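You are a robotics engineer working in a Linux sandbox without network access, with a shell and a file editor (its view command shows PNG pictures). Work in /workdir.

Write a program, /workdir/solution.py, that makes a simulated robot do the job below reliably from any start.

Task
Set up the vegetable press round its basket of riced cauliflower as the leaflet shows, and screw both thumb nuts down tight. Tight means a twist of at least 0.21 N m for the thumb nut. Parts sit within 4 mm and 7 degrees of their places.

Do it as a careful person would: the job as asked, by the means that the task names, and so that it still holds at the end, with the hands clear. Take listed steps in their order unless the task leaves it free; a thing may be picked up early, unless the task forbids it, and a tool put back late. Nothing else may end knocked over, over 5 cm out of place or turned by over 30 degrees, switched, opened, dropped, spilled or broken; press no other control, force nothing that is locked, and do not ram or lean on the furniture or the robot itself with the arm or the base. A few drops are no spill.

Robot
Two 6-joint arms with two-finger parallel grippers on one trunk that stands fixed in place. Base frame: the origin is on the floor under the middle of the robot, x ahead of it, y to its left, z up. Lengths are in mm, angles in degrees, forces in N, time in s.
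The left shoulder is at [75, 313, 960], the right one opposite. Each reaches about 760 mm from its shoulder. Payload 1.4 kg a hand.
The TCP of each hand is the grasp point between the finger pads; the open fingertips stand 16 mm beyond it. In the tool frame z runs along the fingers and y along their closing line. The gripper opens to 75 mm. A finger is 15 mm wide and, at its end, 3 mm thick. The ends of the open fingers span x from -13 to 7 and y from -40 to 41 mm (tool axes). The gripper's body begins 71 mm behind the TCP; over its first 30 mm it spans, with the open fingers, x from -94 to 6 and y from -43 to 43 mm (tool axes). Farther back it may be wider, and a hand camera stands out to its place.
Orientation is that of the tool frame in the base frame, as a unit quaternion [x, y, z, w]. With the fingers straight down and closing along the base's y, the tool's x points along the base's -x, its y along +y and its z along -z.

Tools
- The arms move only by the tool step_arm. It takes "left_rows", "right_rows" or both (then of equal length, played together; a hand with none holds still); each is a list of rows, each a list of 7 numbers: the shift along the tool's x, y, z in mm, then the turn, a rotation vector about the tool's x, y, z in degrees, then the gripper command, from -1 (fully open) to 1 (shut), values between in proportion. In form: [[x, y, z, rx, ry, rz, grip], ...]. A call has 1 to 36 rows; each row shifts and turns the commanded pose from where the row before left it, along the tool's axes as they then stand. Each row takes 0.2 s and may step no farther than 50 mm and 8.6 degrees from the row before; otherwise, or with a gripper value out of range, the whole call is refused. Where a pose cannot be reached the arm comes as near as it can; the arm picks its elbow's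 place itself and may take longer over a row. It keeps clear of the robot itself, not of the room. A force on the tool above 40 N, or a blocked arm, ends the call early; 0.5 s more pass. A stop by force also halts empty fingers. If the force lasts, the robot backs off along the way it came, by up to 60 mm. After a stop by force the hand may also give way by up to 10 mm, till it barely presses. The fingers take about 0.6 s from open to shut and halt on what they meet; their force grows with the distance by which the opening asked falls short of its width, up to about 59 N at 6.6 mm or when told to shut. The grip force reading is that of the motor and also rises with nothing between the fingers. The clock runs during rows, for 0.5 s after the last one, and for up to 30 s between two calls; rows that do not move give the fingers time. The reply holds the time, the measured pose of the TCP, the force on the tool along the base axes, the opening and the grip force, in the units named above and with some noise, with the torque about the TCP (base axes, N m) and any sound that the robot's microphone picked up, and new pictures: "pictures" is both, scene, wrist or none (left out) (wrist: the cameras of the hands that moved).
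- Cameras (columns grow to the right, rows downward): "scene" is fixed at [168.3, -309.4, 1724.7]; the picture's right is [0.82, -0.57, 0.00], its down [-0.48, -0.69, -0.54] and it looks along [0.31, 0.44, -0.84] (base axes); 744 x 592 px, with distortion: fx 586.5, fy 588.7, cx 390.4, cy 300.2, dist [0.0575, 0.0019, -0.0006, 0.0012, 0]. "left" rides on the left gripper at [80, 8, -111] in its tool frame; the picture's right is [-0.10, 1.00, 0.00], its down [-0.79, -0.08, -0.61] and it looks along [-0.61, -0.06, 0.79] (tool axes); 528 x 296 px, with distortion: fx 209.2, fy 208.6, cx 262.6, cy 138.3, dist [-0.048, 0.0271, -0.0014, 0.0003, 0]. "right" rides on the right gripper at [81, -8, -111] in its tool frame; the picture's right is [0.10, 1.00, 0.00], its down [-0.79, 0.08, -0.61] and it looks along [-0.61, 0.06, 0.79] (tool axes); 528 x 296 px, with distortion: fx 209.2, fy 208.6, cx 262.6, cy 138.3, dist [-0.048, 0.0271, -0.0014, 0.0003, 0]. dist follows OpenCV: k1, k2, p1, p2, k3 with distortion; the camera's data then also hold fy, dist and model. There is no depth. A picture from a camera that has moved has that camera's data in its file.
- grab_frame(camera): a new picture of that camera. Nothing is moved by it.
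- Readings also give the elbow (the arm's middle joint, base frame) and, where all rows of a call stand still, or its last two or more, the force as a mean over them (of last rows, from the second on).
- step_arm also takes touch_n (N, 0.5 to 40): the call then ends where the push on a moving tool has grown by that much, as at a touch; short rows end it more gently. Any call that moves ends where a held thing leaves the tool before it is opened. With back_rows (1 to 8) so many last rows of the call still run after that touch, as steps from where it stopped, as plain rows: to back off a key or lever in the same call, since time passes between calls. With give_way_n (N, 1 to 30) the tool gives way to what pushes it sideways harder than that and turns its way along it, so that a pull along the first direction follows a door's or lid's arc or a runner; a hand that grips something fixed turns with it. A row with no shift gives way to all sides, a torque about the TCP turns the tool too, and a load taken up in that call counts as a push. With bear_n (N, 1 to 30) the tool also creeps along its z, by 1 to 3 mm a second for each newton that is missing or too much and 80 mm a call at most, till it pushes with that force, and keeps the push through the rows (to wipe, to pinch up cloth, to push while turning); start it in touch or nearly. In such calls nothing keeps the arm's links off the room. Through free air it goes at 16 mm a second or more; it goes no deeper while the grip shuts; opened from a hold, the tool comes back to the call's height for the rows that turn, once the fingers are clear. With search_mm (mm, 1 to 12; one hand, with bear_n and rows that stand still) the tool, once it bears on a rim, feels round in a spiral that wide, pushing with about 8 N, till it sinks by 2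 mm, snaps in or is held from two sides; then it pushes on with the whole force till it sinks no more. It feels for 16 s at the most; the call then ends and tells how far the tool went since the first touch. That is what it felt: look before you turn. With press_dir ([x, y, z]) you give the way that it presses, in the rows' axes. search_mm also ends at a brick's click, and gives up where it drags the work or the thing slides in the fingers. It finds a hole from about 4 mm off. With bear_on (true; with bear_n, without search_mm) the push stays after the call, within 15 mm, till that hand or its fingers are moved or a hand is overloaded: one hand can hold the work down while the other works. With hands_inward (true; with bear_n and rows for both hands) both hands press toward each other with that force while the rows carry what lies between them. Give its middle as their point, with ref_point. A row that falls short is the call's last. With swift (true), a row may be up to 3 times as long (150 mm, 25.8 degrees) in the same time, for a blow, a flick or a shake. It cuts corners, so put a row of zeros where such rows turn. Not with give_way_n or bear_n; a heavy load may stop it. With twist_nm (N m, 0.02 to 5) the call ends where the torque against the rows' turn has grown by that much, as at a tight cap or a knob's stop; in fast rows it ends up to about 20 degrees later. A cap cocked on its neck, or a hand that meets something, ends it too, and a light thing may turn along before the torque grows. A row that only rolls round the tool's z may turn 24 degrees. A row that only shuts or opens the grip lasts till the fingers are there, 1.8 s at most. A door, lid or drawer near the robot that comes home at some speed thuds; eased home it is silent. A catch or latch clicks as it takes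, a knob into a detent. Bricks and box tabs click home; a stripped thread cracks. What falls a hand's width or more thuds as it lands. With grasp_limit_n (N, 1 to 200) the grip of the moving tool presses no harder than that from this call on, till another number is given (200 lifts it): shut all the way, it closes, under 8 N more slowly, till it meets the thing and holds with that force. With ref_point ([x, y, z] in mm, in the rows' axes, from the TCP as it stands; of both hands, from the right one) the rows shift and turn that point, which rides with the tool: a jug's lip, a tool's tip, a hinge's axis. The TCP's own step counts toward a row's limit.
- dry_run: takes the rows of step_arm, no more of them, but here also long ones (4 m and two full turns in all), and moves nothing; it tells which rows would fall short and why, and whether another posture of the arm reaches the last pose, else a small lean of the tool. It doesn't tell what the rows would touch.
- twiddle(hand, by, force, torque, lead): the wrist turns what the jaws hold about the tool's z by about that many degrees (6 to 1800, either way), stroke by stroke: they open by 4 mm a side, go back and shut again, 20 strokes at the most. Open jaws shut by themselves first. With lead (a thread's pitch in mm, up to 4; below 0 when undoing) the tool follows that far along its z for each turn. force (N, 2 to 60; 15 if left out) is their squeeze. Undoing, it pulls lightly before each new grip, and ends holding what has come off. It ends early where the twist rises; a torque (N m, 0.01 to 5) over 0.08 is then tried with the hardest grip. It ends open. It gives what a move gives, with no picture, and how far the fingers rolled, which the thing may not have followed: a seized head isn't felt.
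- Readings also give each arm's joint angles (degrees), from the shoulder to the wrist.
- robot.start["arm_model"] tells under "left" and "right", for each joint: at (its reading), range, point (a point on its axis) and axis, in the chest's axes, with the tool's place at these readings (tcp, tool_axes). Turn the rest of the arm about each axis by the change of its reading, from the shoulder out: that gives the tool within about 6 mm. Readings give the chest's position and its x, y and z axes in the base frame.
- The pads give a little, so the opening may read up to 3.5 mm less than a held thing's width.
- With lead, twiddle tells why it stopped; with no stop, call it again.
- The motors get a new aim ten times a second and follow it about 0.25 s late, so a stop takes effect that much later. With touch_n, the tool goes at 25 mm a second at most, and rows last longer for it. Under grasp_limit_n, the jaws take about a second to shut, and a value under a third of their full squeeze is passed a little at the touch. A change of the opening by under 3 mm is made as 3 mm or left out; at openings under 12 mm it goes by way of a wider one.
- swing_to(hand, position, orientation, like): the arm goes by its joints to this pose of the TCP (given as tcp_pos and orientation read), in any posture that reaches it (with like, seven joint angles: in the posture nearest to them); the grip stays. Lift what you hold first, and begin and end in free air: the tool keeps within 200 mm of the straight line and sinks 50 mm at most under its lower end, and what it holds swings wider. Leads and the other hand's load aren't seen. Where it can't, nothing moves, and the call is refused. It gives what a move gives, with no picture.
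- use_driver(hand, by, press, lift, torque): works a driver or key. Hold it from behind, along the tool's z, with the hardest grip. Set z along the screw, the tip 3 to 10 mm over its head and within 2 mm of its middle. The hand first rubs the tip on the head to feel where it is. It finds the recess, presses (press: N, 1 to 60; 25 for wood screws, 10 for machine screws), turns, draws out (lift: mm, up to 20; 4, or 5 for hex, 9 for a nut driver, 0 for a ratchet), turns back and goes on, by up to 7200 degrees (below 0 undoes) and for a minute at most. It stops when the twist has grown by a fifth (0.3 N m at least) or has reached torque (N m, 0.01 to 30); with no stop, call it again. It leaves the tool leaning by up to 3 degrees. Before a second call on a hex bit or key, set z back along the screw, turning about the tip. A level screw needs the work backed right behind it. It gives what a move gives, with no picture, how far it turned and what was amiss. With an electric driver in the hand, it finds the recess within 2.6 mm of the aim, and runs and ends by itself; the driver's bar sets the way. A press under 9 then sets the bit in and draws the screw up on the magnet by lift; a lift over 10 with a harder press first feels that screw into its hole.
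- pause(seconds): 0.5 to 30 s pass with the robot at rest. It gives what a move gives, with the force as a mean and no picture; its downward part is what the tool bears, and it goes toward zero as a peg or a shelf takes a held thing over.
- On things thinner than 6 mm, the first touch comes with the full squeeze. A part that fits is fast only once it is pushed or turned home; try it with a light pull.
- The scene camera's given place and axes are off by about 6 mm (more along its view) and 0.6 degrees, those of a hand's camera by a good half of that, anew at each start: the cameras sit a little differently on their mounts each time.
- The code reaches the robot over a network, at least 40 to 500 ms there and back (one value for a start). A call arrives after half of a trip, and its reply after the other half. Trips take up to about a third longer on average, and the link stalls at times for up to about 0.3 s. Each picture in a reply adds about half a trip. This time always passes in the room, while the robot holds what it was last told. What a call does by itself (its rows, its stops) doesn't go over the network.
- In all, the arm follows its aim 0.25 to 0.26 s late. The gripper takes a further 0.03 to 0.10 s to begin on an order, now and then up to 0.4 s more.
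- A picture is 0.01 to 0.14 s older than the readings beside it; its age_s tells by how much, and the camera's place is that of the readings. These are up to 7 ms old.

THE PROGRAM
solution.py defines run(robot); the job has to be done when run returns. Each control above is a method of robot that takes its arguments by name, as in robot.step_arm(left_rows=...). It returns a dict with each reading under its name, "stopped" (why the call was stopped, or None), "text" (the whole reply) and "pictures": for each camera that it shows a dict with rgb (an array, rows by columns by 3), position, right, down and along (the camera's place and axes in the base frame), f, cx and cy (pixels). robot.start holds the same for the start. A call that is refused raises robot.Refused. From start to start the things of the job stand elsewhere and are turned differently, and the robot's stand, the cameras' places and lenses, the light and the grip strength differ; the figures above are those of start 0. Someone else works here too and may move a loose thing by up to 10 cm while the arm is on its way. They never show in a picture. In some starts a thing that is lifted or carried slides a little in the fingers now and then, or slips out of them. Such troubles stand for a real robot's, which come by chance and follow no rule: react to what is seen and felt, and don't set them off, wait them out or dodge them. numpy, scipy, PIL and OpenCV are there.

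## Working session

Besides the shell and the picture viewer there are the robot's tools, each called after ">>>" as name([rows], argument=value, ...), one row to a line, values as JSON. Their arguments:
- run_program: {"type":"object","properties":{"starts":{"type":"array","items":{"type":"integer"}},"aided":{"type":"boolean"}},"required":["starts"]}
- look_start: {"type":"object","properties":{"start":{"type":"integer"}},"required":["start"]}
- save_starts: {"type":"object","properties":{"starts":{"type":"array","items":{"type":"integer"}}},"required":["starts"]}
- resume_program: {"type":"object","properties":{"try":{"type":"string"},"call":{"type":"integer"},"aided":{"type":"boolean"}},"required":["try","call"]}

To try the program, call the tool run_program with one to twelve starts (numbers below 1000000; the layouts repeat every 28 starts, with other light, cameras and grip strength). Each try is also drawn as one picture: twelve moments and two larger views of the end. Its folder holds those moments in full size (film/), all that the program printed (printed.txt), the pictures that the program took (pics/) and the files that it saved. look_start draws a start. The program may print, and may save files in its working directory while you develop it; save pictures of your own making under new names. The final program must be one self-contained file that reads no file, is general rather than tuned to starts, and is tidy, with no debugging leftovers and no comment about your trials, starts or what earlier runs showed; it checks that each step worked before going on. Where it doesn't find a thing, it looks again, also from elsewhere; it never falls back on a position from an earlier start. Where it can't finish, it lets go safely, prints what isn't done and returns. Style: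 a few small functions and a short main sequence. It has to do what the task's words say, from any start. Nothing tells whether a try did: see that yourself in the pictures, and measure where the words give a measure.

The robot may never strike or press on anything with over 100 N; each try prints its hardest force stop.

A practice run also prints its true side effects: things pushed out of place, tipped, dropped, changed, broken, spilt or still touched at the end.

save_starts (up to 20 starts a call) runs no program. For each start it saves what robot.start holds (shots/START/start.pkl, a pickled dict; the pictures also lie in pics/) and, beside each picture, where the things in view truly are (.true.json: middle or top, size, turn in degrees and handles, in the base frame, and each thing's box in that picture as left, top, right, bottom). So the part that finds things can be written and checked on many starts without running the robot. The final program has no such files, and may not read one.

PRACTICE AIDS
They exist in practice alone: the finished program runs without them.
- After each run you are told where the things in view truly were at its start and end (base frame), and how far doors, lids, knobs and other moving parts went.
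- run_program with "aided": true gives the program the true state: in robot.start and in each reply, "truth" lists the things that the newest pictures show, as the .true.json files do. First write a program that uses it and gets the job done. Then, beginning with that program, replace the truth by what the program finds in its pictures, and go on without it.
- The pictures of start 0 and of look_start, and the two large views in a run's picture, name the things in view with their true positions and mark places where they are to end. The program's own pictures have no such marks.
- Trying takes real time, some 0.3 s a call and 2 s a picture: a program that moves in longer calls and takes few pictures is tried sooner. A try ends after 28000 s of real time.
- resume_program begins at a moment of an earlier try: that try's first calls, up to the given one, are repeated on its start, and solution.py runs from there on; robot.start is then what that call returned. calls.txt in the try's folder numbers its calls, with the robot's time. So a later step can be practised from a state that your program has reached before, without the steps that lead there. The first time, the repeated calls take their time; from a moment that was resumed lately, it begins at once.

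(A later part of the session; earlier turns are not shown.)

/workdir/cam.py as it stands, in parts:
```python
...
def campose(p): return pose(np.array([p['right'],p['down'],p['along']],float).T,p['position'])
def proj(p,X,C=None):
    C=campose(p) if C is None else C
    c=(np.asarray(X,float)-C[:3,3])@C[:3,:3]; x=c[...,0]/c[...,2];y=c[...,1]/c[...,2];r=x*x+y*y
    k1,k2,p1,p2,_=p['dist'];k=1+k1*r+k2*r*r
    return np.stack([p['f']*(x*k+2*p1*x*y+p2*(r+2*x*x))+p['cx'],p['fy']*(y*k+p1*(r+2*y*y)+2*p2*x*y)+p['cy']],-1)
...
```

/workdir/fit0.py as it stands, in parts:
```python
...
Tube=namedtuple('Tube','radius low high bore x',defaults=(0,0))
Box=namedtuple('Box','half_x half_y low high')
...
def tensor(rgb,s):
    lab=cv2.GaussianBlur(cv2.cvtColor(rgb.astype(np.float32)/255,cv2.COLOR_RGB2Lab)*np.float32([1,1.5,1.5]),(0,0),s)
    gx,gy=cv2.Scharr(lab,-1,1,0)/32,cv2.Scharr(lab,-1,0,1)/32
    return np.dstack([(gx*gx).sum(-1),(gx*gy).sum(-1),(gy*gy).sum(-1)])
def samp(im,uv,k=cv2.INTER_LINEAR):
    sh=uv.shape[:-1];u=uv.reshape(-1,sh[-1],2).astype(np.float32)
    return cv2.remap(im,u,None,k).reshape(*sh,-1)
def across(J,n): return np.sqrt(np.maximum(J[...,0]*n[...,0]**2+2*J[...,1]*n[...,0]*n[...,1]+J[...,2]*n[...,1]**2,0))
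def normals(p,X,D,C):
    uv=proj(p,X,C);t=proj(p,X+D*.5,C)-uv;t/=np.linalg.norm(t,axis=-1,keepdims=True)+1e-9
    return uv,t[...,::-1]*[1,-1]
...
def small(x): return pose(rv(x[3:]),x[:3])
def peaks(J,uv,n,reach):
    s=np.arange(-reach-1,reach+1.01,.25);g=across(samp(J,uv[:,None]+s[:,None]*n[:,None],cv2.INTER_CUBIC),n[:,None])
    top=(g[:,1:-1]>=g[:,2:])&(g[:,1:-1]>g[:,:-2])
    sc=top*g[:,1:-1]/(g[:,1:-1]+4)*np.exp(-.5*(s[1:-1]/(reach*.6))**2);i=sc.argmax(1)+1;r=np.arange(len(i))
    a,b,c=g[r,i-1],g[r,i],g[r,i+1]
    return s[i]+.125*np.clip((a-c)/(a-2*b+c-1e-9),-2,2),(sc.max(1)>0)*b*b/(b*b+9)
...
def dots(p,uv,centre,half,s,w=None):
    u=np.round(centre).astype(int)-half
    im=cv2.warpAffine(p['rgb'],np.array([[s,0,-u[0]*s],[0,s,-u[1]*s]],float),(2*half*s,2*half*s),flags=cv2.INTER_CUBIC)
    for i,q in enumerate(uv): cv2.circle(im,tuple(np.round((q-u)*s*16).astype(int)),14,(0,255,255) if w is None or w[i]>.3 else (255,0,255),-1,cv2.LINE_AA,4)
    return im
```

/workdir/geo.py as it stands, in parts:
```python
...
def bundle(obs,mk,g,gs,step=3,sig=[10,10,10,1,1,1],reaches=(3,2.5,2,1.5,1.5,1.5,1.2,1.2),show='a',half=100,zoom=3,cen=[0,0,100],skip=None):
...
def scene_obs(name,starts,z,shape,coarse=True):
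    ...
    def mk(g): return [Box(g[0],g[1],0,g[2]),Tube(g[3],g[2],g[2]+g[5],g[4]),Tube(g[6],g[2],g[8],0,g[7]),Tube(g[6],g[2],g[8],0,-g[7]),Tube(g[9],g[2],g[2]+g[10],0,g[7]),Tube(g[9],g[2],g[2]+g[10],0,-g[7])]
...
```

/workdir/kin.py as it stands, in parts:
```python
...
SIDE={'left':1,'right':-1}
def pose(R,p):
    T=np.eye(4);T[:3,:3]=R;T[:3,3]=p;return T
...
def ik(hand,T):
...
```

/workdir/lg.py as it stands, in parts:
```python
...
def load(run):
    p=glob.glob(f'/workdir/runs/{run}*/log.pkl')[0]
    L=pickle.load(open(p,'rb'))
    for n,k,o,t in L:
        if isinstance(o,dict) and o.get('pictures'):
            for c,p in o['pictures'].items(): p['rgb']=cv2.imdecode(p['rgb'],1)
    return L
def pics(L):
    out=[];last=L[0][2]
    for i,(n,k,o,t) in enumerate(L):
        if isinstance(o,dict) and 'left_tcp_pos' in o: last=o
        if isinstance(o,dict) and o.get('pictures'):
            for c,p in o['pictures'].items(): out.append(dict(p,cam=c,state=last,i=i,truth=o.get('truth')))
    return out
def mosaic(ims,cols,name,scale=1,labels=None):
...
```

View /workdir/v/a.png

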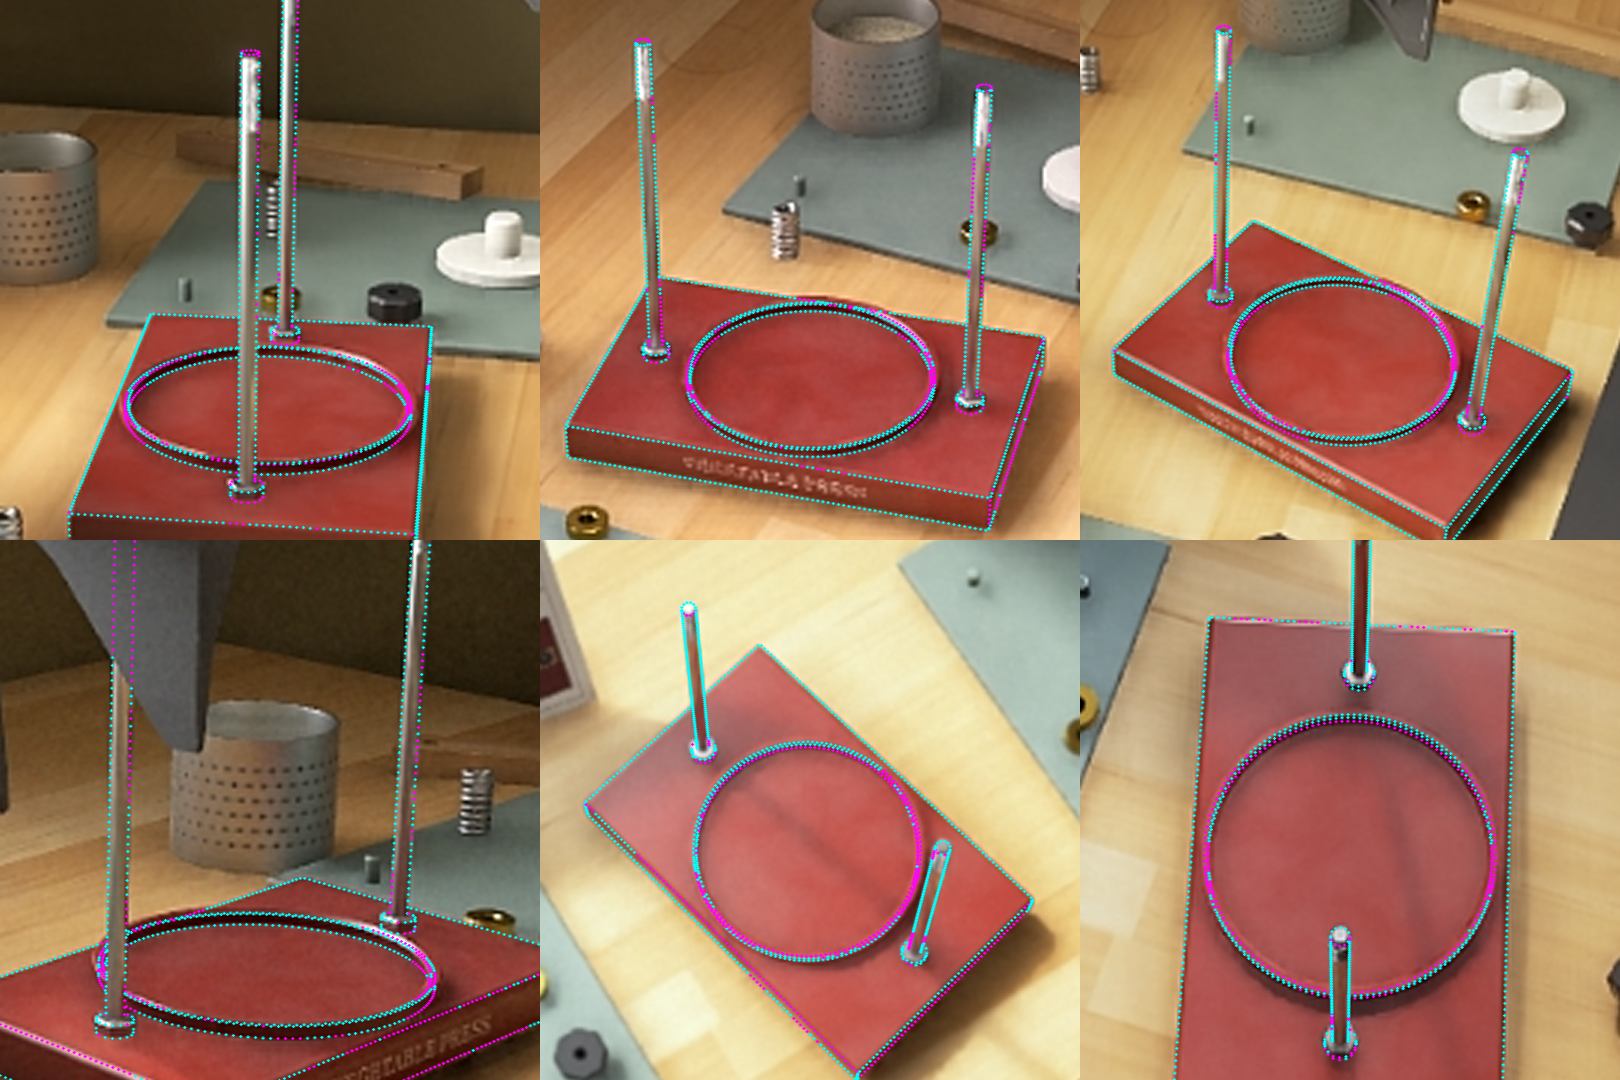

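```bash
cd /workdir; cat > geo2.py <<'E'
from geo import *
allims=[]
def do(name,mk,g,gs,half,n=14,step=2):
    obs=scene_obs(name,range(28),0,mk(g))[:n]
    print(name,end=' ')
    g,ims=bundle(obs,mk,g,gs,step=step,sig=[25,25,25,.7,.7,.7],half=half,zoom=240//half//2*1,cen=[0,0,12],reaches=(2,2,1.5,1.5,1.2,1.2,1,1))
    allims.extend(ims[:6])
do('drain grid',lambda g:[Tube(g[0],g[1],g[2]),Tube(g[3],g[2],g[5],g[4]),Tube(g[3],0,g[6])],[62.5,5,9,53,47,24,9],[.3,3,3,3,3,.3,3],60)
do('drip pan',lambda g:[Tube(g[0],0,g[2],g[1]),Tube(g[0],0,g[3])],[68,64,24,3],[.3,3,.3,3],60)
do('press basket',lambda g:[Tube(g[0],0,g[2],g[1]),Tube(g[0],0,g[3])],[45,42,74,48],[.3,3,.3,10],40)
do('press plate',lambda g:[Tube(g[0],0,g[1]),Tube(g[2],g[1],g[3])],[40,8,10,34],[.3,3,3,.3],30)
do('thumb nut',lambda g:[Tube(g[0],0,g[1]),Tube(g[2],g[1],g[3],g[4])],[8,8,15,21,4],[3,3,1,.3,1],15,step=1)
do('cross bar',lambda g:[Box(g[0],g[1],0,g[2]),Tube(g[3],g[2],g[2]+.01,0,g[4]),Tube(g[3],g[2],g[2]+.01,0,-g[4])],[116,18,18,5,96],[.3,.3,.3,2,2],60,8)
mosaic(allims,6,'a')
E
python3 geo2.py
```

```text
drain grid [62.55  3.26  6.81 50.23 45.91 24.06  7.28] [0.23 0.46 0.39 0.21 0.21 0.3  0.46]
drip pan [68.03 66.5  22.72  0.66] [0.23 0.27 0.2  0.25]
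press basket [44.76 44.36 74.04 46.41] [0.17 0.23 0.25 0.65]
press plate [40.13  6.38 10.46 33.98] [0.18 0.5  0.26 0.29]
thumb nut [ 8.12  9.65 15.99 20.97  3.55] [0.74 0.68 0.16 0.29 0.29]
cross bar [115.99  17.99  17.64   4.03  95.08] [0.28 0.16 0.24 0.33 0.59]
```

View /workdir/v/a.png

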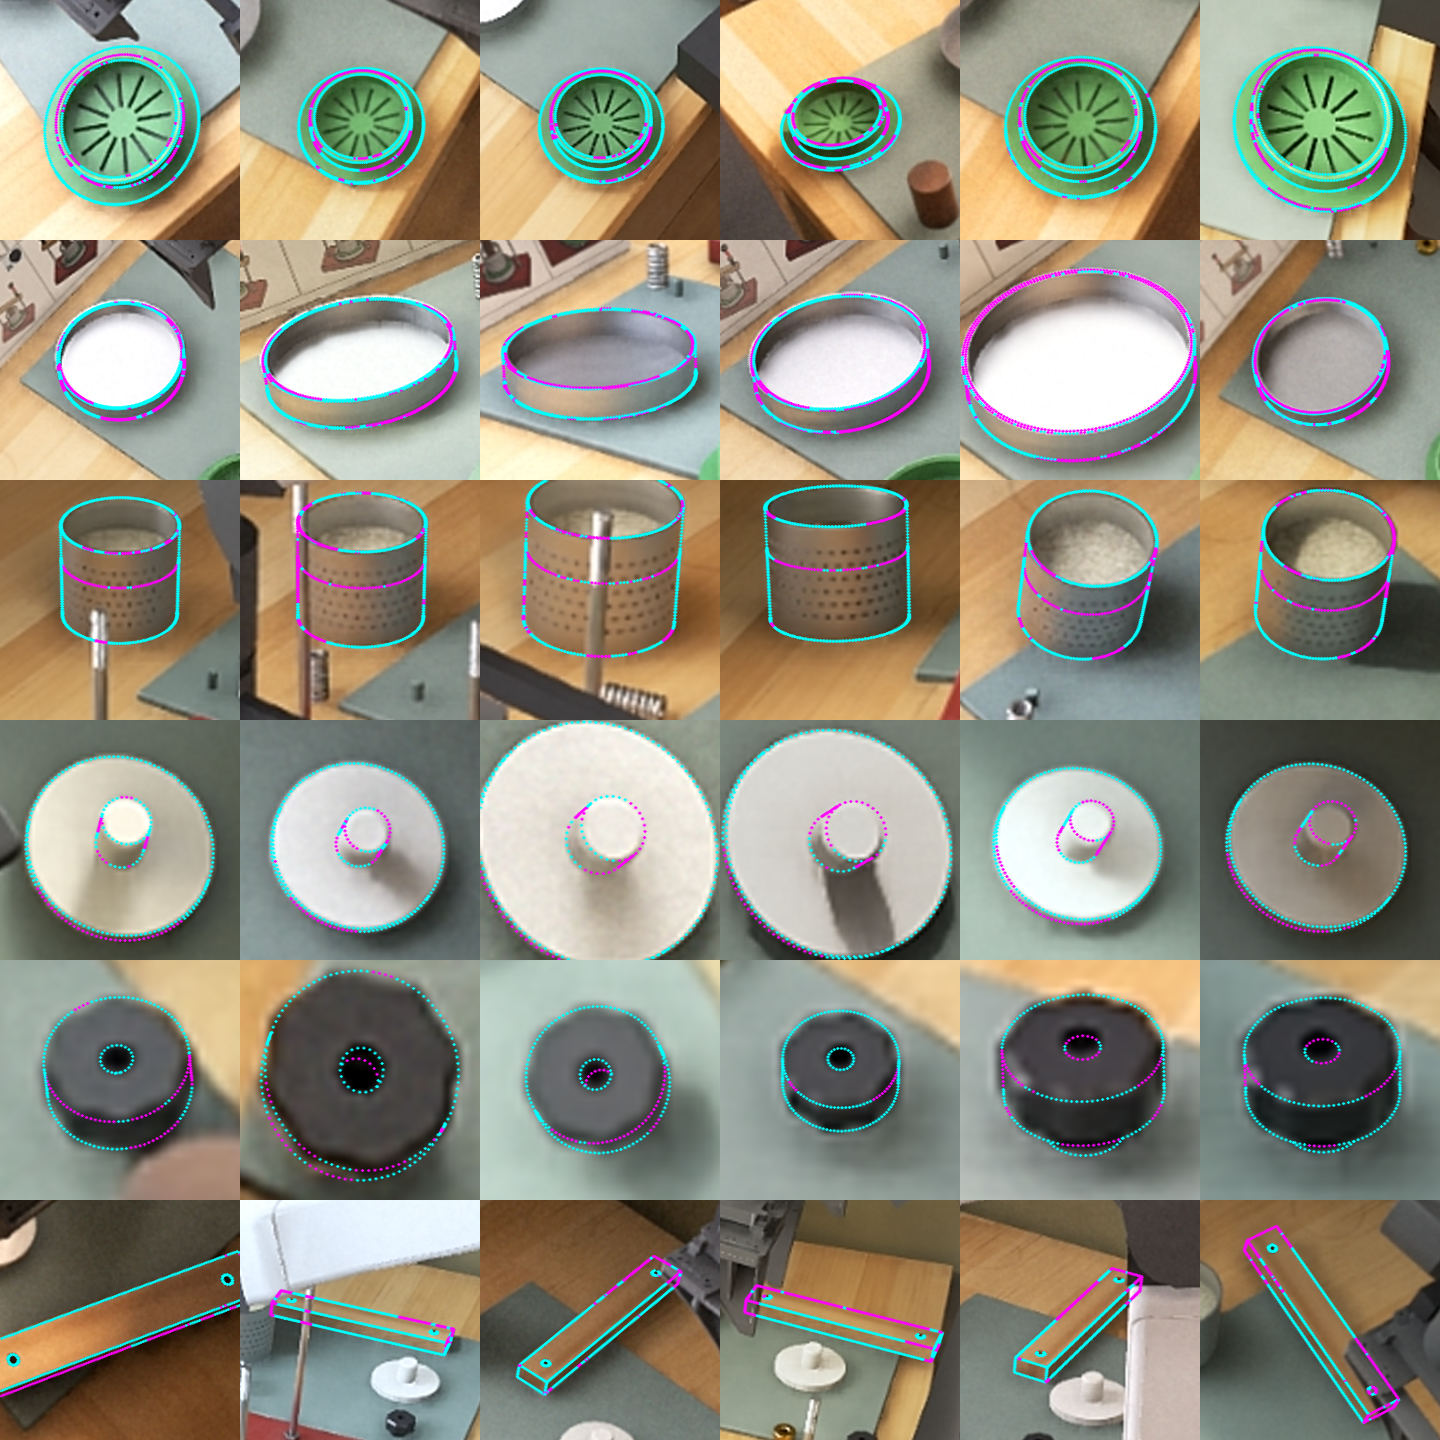

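```bash
cd /workdir
cat > t4.py <<'E'
from lg import *;from fit0 import small
np.set_printoptions(suppress=True,linewidth=200)
L=load('004')
def Tm(o,h): return pose(Rot.from_quat(o[h+'_orientation']).as_matrix(),o[h+'_tcp_pos'])
from scipy.optimize import least_squares
for h in ('left',):
    T0=Tm(L[0][2],h);rel=[np.eye(4)];Q=[ik(h,T0)[0]]
    for n,k,o,t in L:
        if n=='step_arm' and h+'_rows' in k:
            T=rel[-1]
            for r in k[h+'_rows']: T=T@small(r[:6])
            rel.append(T);Q.append(ik(h,Tm(o,h))[0])
    rel=np.array(rel);Q=np.array(Q)
    f=lambda x:(ik(h,T0@small(x)@rel)[0]-Q)
    x=least_squares(lambda x:(f(x)-f(x).mean(0)).ravel().tolist()+list(x*.01),np.zeros(6)).x;print(x.round(2))
    for xx in (np.zeros(6),):
      E=f(xx);C=E+Q
      for i in list(range(1,32))+list(range(54,84)): print(i,'lag',E[i].round(2),'dcmd',(C[i]-C[i-1]).round(2),'dq',(Q[i]-Q[i-1]).round(2))
E
python3 t4.py
```

```text
[-0.39  0.02 10.96 -0.05 -0.22  0.04]
1 lag [-0.07  1.27 -3.36  2.45 -0.   -0.07] dcmd [  0.     1.47 -13.02  11.56   0.     0.  ] dq [ 0.07  0.19 -9.66  9.11  0.    0.07]
2 lag [-0.11  0.43 -2.59  1.9  -0.1   0.52] dcmd [ -4.11 -11.46   6.75 -10.23  -1.13  15.74] dq [ -4.07 -10.62   5.97  -9.68  -1.03  15.15]
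3 lag [-0.04  1.   -3.26  2.22  0.25  0.18] dcmd [ 61.25 -10.96  14.96 -12.67   9.21   7.23] dq [ 61.18 -11.53  15.63 -13.     8.85   7.56]
4 lag [ 0.03  1.21 -3.8   2.77  0.26  0.18] dcmd [ 0.19  0.24 -0.55  0.56  0.01 -0.11] dq [ 0.12  0.03 -0.02  0.01 -0.   -0.11]
5 lag [ 0.03  0.87 -3.31  2.56  0.11  0.11] dcmd [ 0.07  0.22 -0.54  0.55  0.01 -0.  ] dq [ 0.08  0.57 -1.02  0.76  0.16  0.07]
6 lag [-0.48  1.21 -3.42  2.71 -0.74  0.16] dcmd [-21.07  11.04  -9.72   4.55 -16.81  10.28] dq [-20.57  10.7   -9.62   4.4  -15.96  10.22]
7 lag [-0.38  1.06 -3.2   2.66 -0.44  0.2 ] dcmd [-0.55  0.45 -0.04  0.04 -0.88 -0.  ] dq [-0.65  0.61 -0.26  0.09 -1.19 -0.04]
8 lag [-0.22  0.97 -3.1   2.52 -0.23  0.1 ] dcmd [ 0.08 -0.14  0.2  -0.05  0.3   0.03] dq [-0.08 -0.05  0.1   0.09  0.09  0.13]
9 lag [ 0.31  0.56 -3.34  2.37  0.43 -0.29] dcmd [  8.51  -7.4   -2.53   8.14  17.26 -15.85] dq [  7.98  -6.98  -2.29   8.29  16.6  -15.47]
10 lag [ 0.3   0.98 -3.22  2.27  0.36 -0.27] dcmd [ 0.66 -0.8   0.16 -0.15  0.75 -0.3 ] dq [ 0.67 -1.22  0.04 -0.05  0.82 -0.32]
11 lag [ 0.16  1.24 -2.98  2.09  0.19 -0.12] dcmd [-0.02  0.38  0.15 -0.08 -0.07  0.02] dq [ 0.13  0.12 -0.1   0.1   0.09 -0.13]
12 lag [-0.11  1.18 -2.47  2.66 -0.35 -0.44] dcmd [ -9.63   4.4    4.84   0.22 -15.28 -48.54] dq [ -9.36   4.46   4.34  -0.35 -14.73 -48.22]
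13 lag [-0.38  1.08 -2.45  2.63 -0.78 -0.39] dcmd [-0.31  0.23  0.26  0.54 -0.61 -0.39] dq [-0.04  0.34  0.24  0.57 -0.19 -0.44]
14 lag [-0.21  1.06 -2.63  2.63 -0.58 -0.2 ] dcmd [-0.28 -0.08 -0.   -0.03 -0.44  0.05] dq [-0.45 -0.07  0.18 -0.03 -0.63 -0.15]
15 lag [-0.02  0.51 -2.35  1.68 -0.06  0.51] dcmd [ -9.19 -18.2   10.55  -5.53  -2.97  45.57] dq [ -9.38 -17.64  10.27  -4.58  -3.49  44.87]
16 lag [ 0.04  0.63 -2.35  1.52  0.11  0.13] dcmd [ 0.24 -0.92  0.53 -0.91  0.42  0.67] dq [ 0.18 -1.05  0.53 -0.75  0.24  1.05]
17 lag [ 0.14  0.71 -2.27  1.45  0.33 -0.09] dcmd [ 0.05  0.11  0.01 -0.15  0.16 -0.38] dq [-0.06  0.03 -0.06 -0.08 -0.05 -0.17]
18 lag [ 0.15  1.57 -3.59  1.75  0.43 -0.29] dcmd [14.75  7.08 -5.93 -1.05 13.79 -6.16] dq [14.74  6.22 -4.62 -1.34 13.69 -5.95]
19 lag [ 0.11  1.41 -3.57  2.01  0.46 -0.5 ] dcmd [ 0.07  0.9  -1.35  0.22  0.11 -0.15] dq [ 0.11  1.07 -1.38 -0.04  0.07  0.05]
20 lag [ 0.02  1.06 -3.16  2.19  0.43 -0.36] dcmd [-0.05 -0.17  0.07  0.23  0.03 -0.21] dq [ 0.03  0.18 -0.34  0.05  0.06 -0.35]
21 lag [ 0.08  0.92 -2.21  2.49 -0.72  0.23] dcmd [  5.84   5.93  -0.24   3.87 -19.82   6.27] dq [  5.78   6.07  -1.19   3.57 -18.68   5.68]
22 lag [ 0.27  0.93 -2.22  2.58 -0.56  0.49] dcmd [ 0.14  0.01  0.84  0.08 -1.17  0.59] dq [-0.05  0.    0.86 -0.01 -1.33  0.33]
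23 lag [ 0.36  1.   -2.34  2.43 -0.36  0.58] dcmd [ 0.18  0.05 -0.06  0.1   0.16  0.26] dq [ 0.09 -0.02  0.06  0.25 -0.04  0.17]
24 lag [-0.25  1.22 -3.27  1.76  0.5   0.13] dcmd [-5.57  6.   -6.88 -5.52 31.9   9.45] dq [-4.97  5.77 -5.94 -4.86 31.04  9.91]
25 lag [-0.26  1.22 -3.41  1.88  0.5  -0.18] dcmd [-0.55  0.16 -0.92 -0.97  0.7  -0.42] dq [-0.54  0.16 -0.78 -1.09  0.69 -0.11]
26 lag [-0.17  1.28 -3.49  2.04  0.6  -0.48] dcmd [-0.02 -0.02 -0.11  0.12 -0.   -0.3 ] dq [-0.11 -0.08 -0.04 -0.04 -0.1  -0.  ]
27 lag [ 0.14  0.73 -2.44  2.49 -0.38 -0.4 ] dcmd [  0.95  -4.35   5.14   2.42 -31.24 -35.76] dq [  0.63  -3.81   4.1    1.96 -30.26 -35.85]
28 lag [ 0.04  0.8  -2.82  2.69 -0.68 -0.24] dcmd [ 0.36 -0.6   0.99  0.29 -0.99  0.1 ] dq [ 0.47 -0.66  1.36  0.1  -0.69 -0.06]
29 lag [-0.24  0.81 -3.12  2.67 -0.82 -0.25] dcmd [-0.1   0.1  -0.41  0.19 -0.3   0.16] dq [ 0.17  0.09 -0.1   0.21 -0.16  0.17]
30 lag [-0.03  1.54 -3.55  1.94  0.1   0.3 ] dcmd [10.43  8.49 -7.57 -3.25 17.58 18.57] dq [10.22  7.75 -7.14 -2.52 16.66 18.02]
31 lag [ 0.03  1.37 -3.63  1.97  0.33  0.12] dcmd [ 0.16  0.87 -0.37 -0.71  0.95  0.44] dq [ 0.11  1.04 -0.3  -0.74  0.71  0.62]
54 lag [-0.01  1.31 -3.65  1.98  0.32  0.18] dcmd [-0.   -0.11  0.13 -0.02 -0.   -0.  ] dq [0. 0. 0. 0. 0. 0.]
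55 lag [-0.01  1.19 -3.51  1.96  0.32  0.17] dcmd [-0.   -0.11  0.13 -0.02 -0.   -0.  ] dq [0. 0. 0. 0. 0. 0.]
56 lag [-0.01  1.1  -3.37  1.91  0.32  0.18] dcmd [-0.   -0.11  0.13 -0.02 -0.   -0.  ] dq [-0.01 -0.01 -0.01  0.03 -0.   -0.01]
57 lag [-0.12  0.99 -3.26  1.92  0.31  0.18] dcmd [-0.   -0.11  0.13 -0.02 -0.   -0.  ] dq [ 0.11 -0.    0.02 -0.03  0.01 -0.01]
58 lag [-0.13  0.88 -3.13  1.9   0.31  0.17] dcmd [-0.   -0.11  0.13 -0.02 -0.   -0.  ] dq [0. 0. 0. 0. 0. 0.]
59 lag [-0.19  0.74 -2.98  1.88  0.29  0.11] dcmd [-0.   -0.11  0.13 -0.02 -0.   -0.  ] dq [ 0.06  0.02 -0.02 -0.    0.01  0.06]
60 lag [-0.19  0.63 -2.85  1.86  0.29  0.11] dcmd [-0.   -0.11  0.13 -0.02 -0.   -0.  ] dq [0. 0. 0. 0. 0. 0.]
61 lag [-0.23  0.59 -2.86  2.02  0.3   0.07] dcmd [-0.   -0.11  0.13 -0.02 -0.   -0.  ] dq [ 0.03 -0.07  0.14 -0.18 -0.02  0.03]
62 lag [-0.21  0.47 -2.72  2.    0.31  0.09] dcmd [-0.   -0.11  0.13 -0.02 -0.   -0.  ] dq [-0.02  0.01 -0.01 -0.   -0.01 -0.02]
63 lag [-0.21  0.37 -2.58  1.96  0.31  0.09] dcmd [-0.   -0.11  0.13 -0.02 -0.   -0.  ] dq [-0.01 -0.01 -0.01  0.03 -0.   -0.01]
64 lag [-0.19  0.37 -2.58  1.96  0.3  -0.  ] dcmd [-0.11  0.   -0.    0.   -0.03 -0.11] dq [-0.13  0.   -0.    0.   -0.02 -0.01]
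65 lag [-0.24  0.44 -2.62  1.93  0.28 -0.06] dcmd [-0.11  0.01 -0.    0.   -0.03 -0.11] dq [-0.05 -0.06  0.03  0.03 -0.01 -0.05]
66 lag [-0.15  0.42 -2.6   1.9   0.4  -0.09] dcmd [-0.11  0.01 -0.    0.   -0.03 -0.11] dq [-0.2   0.03 -0.02  0.03 -0.15 -0.07]
67 lag [-0.2   0.4  -2.58  1.93  0.27 -0.24] dcmd [-0.11  0.01 -0.    0.   -0.03 -0.11] dq [-0.06  0.03 -0.02 -0.03  0.11  0.04]
68 lag [-0.32  0.41 -2.58  1.93  0.24 -0.35] dcmd [-0.11  0.01 -0.    0.   -0.03 -0.11] dq [0. 0. 0. 0. 0. 0.]
69 lag [-0.15  0.46 -2.75  2.05  0.26 -0.32] dcmd [-0.11  0.01 -0.01  0.   -0.03 -0.11] dq [-0.28 -0.05  0.16 -0.12 -0.05 -0.14]
70 lag [-0.24  0.46 -2.75  2.05  0.24 -0.41] dcmd [-0.11  0.01 -0.01  0.   -0.03 -0.11] dq [-0.02  0.01 -0.01 -0.   -0.01 -0.02]
71 lag [-0.04  0.46 -2.77  2.07  0.29 -0.21] dcmd [-0.11  0.01 -0.01  0.   -0.03 -0.11] dq [-0.31  0.01  0.02 -0.02 -0.08 -0.3 ]
72 lag [-0.18  0.47 -2.78  2.09  0.14 -0.34] dcmd [-0.11  0.01 -0.01  0.   -0.03 -0.11] dq [ 0.03 -0.01  0.01 -0.03  0.12  0.02]
73 lag [-0.29  0.48 -2.79  2.1   0.11 -0.45] dcmd [-0.11  0.01 -0.01  0.   -0.03 -0.11] dq [0. 0. 0. 0. 0. 0.]
74 lag [-0.11  0.4  -2.74  2.    0.12 -0.38] dcmd [-0.11  0.01 -0.01  0.   -0.03 -0.11] dq [-0.29  0.08 -0.06  0.09 -0.03 -0.18]
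75 lag [-0.17  0.39 -2.73  1.99  0.12 -0.3 ] dcmd [-0.11  0.01 -0.01  0.   -0.03 -0.11] dq [-0.06  0.02 -0.02  0.01 -0.03 -0.19]
76 lag [-0.16  0.39 -2.61  1.87  0.12 -0.3 ] dcmd [ 0.   -0.01  0.12 -0.11  0.    0.  ] dq [0. 0. 0. 0. 0. 0.]
77 lag [-0.13  0.43 -2.52  1.89  0.04 -0.28] dcmd [ 0.   -0.01  0.12 -0.11  0.    0.  ] dq [-0.03 -0.05  0.03 -0.13  0.08 -0.02]
78 lag [-0.13  0.43 -2.4   1.78  0.04 -0.27] dcmd [ 0.   -0.01  0.12 -0.11  0.    0.  ] dq [0. 0. 0. 0. 0. 0.]
79 lag [-0.16  0.46 -2.5   1.85  0.04 -0.3 ] dcmd [ 0.   -0.    0.12 -0.11  0.    0.  ] dq [ 0.03 -0.03  0.22 -0.19  0.01  0.03]
80 lag [-0.15  0.45 -2.38  1.73  0.04 -0.3 ] dcmd [ 0.   -0.    0.12 -0.11  0.    0.  ] dq [0. 0. 0. 0. 0. 0.]
81 lag [-0.14  0.55 -2.64  1.8   0.02 -0.28] dcmd [ 0.   -0.    0.12 -0.11  0.    0.  ] dq [-0.01 -0.1   0.38 -0.18  0.02 -0.02]
82 lag [-0.13  0.56 -2.58  1.82  0.04 -0.28] dcmd [ 0.   -0.    0.12 -0.11  0.    0.  ] dq [-0.   -0.02  0.05 -0.14 -0.03  0.  ]
83 lag [-0.14  0.48 -2.41  1.74  0.04 -0.29] dcmd [ 0.   -0.    0.12 -0.11  0.    0.  ] dq [ 0.01  0.08 -0.05 -0.03  0.    0.01]
```

```bash
cd /workdir
cat > geo3.py <<'E'
from geo import *
np.set_printoptions(suppress=True,linewidth=200)
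ZS=[16,8,0,-10,-20,-30,-40]
def fing(g,w):
    E=[]
    for s in (1,-1):
        o=[[g[14],s*(w/2+t),z] for t,z in zip(g[:7],ZS)];o[0][2]=g[15]
        h=[[x,s*(w/2+g[16]),z] for x,z in zip(g[7:14],ZS)]
        i=[[g[14],s*(w/2+g[16]),g[15]]]
        for a,b in list(zip(o,o[1:]))+list(zip(i+h,h))+[(i[0],o[0])]:
            a,b=np.array(a,float),np.array(b,float);t=(np.arange(5)+.5)[:,None]/5;E.append((a+t*(b-a),np.tile((b-a)/np.linalg.norm(b-a),(5,1))))
    return np.vstack([e[0] for e in E]),np.vstack([e[1] for e in E])
g=np.array([3,5,7,10,13,16,19,-6,-13,-20,-28,-37,-46,-58,7,16,0.]);g0=g.copy();gs=np.r_[[3]*7,[5]*7,.2,.2,.3]
groups=[]
def Tm(o,h): return pose(Rot.from_quat(o[h+'_orientation']).as_matrix(),o[h+'_tcp_pos'])
for i in range(28):
    d=pickle.load(open(f'shots/{i}/start.pkl','rb'))
    for h in SIDE:
        p=d['pictures'][h];groups.append([np.linalg.inv(Tm(d,h))@campose(p),[(p,d[h+'_width'])],h])
P=pics(load('005'))[3:]
for k,ii in ((26,(12,13,14,16)),(27,(25,26,27,29))): groups[k][1]+=[(P[i],P[i]['state'][P[i]['cam']+'_width']) for i in ii]
print([[w for p,w in groups[k][1]] for k in (26,27)])
for G in groups:
    G.append(np.zeros(6))
    for p,w in G[1]: p['J']=tensor(p['rgb'],.7)
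    p,w=G[1][0];X,D=fing(g,w);uv,n=normals(p,X,D,G[0]);gr=np.mgrid[-14:15,-14:15].reshape(2,-1).T;j=samp(tensor(p['rgb'],1.3),uv+gr[:,None]);e=np.maximum(across(j,n)-across(j,n[:,::-1]*[1,-1]),0);sc=(e/(e+2)).mean(1)
    G[3][:2]=-gr[sc.argmax()]*.62
S=np.diag(1/np.array([2.5,2.5,2.5,.3,.3,.3])**2)
for reach in (6,5,4,4,3,3,2,2,1.5,1.5,1.5):
    H=np.diag(gs**-2.);b=-(g-g0)/gs**2;keep=[];ims=[]
    for M,obs,h,acc in groups:
        C=M@small(acc);As,Gs,os,Ws=[],[],[],[]
        for p,w in obs:
            X,D=fing(g,w);uv,n=normals(p,X,D,C);o,ww=peaks(p['J'],uv,n,reach);W=.3*ww/(1+(o/(reach*.4))**2)
            Gs.append(np.stack([((proj(p,fing(g+e*1e-3,w)[0],C)-uv)*n).sum(1)/1e-3 for e in np.eye(len(g))],1))
            As.append(np.stack([((proj(p,X,C@small(e*.01))-uv)*n).sum(1)/.01 for e in np.eye(6)],1));os.append(o);Ws.append(W)
            ims.append(dots(p,uv,np.array([262,160]),100,3,W*3.3)[120:480])
        A,G,o,W=np.vstack(As),np.vstack(Gs),np.concatenate(os),np.concatenate(Ws)
        Ai=np.linalg.inv(A.T*W@A+S);B=A.T*W@G;c=A.T*W@o-S@acc;H+=G.T*W@G-B.T@Ai@B;b+=G.T*W@o-B.T@Ai@c;keep.append((Ai,B,c))
    d=np.linalg.solve(H,b);g+=d
    for G,kp in zip(groups,keep): G[3]+=kp[0]@(kp[2]-kp[1]@d)
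print(g.round(2));print(np.sqrt(np.diag(np.linalg.inv(H))).round(2))
for h in SIDE:
    a=np.array([G[3] for G in groups if G[2]==h]);print(h,a.mean(0).round(2),a.std(0).round(2))
    a=np.array([(G[0]@small(G[3]))[:3,3] for G in groups if G[2]==h]);print('true',a.mean(0).round(2),a.std(0).round(2))
    a=np.array([np.r_[G[0][:3,3],Rot.from_matrix(G[0][:3,:3]).as_rotvec(degrees=True)] for G in groups if G[2]==h]);print('given',a.mean(0).round(2),a.std(0).round(2))
print(groups[26][3].round(2),groups[27][3].round(2))
mosaic([ims[i] for i in (2,5,16,26,28,29,31,33,34)],3,'a')
E
python3 geo3.py
```

```text
[[75.1, 75.1, 50.0, 25.2, 75.1], [75.1, 75.1, 50.0, 25.2, 75.1]]
[  2.44   3.91   5.33   7.04  11.01  15.23  19.42  -4.65 -12.2  -18.67 -25.01 -31.5  -38.04 -46.03   6.6   15.78   0.05]
[0.16 0.14 0.13 0.14 0.16 0.16 0.18 0.68 0.54 0.47 0.45 0.46 0.49 0.66 0.18 0.18 0.09]
left [-0.52 -1.08 -0.99  0.04 -0.01  0.04] [2.34 2.24 4.28 0.08 0.08 0.09]
true [  81.09    8.34 -110.39] [3.24 2.4  3.52]
given [  79.58    8.71 -110.27  -28.47  -31.36   91.77] [0.17 0.22 0.19 0.06 0.08 0.07]
right [-0.8  -1.08  0.59  0.05 -0.02  0.02] [1.76 1.4  3.96 0.06 0.07 0.09]
true [  79.87   -7.23 -109.17] [2.57 1.8  3.2 ]
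given [  79.46   -6.39 -110.3   -30.58  -27.71   81.11] [0.27 0.22 0.28 0.07 0.07 0.07]
[-2.57 -5.32  6.09  0.22  0.05 -0.04] [-2.59 -1.06  4.97 -0.03 -0.1   0.02]
```

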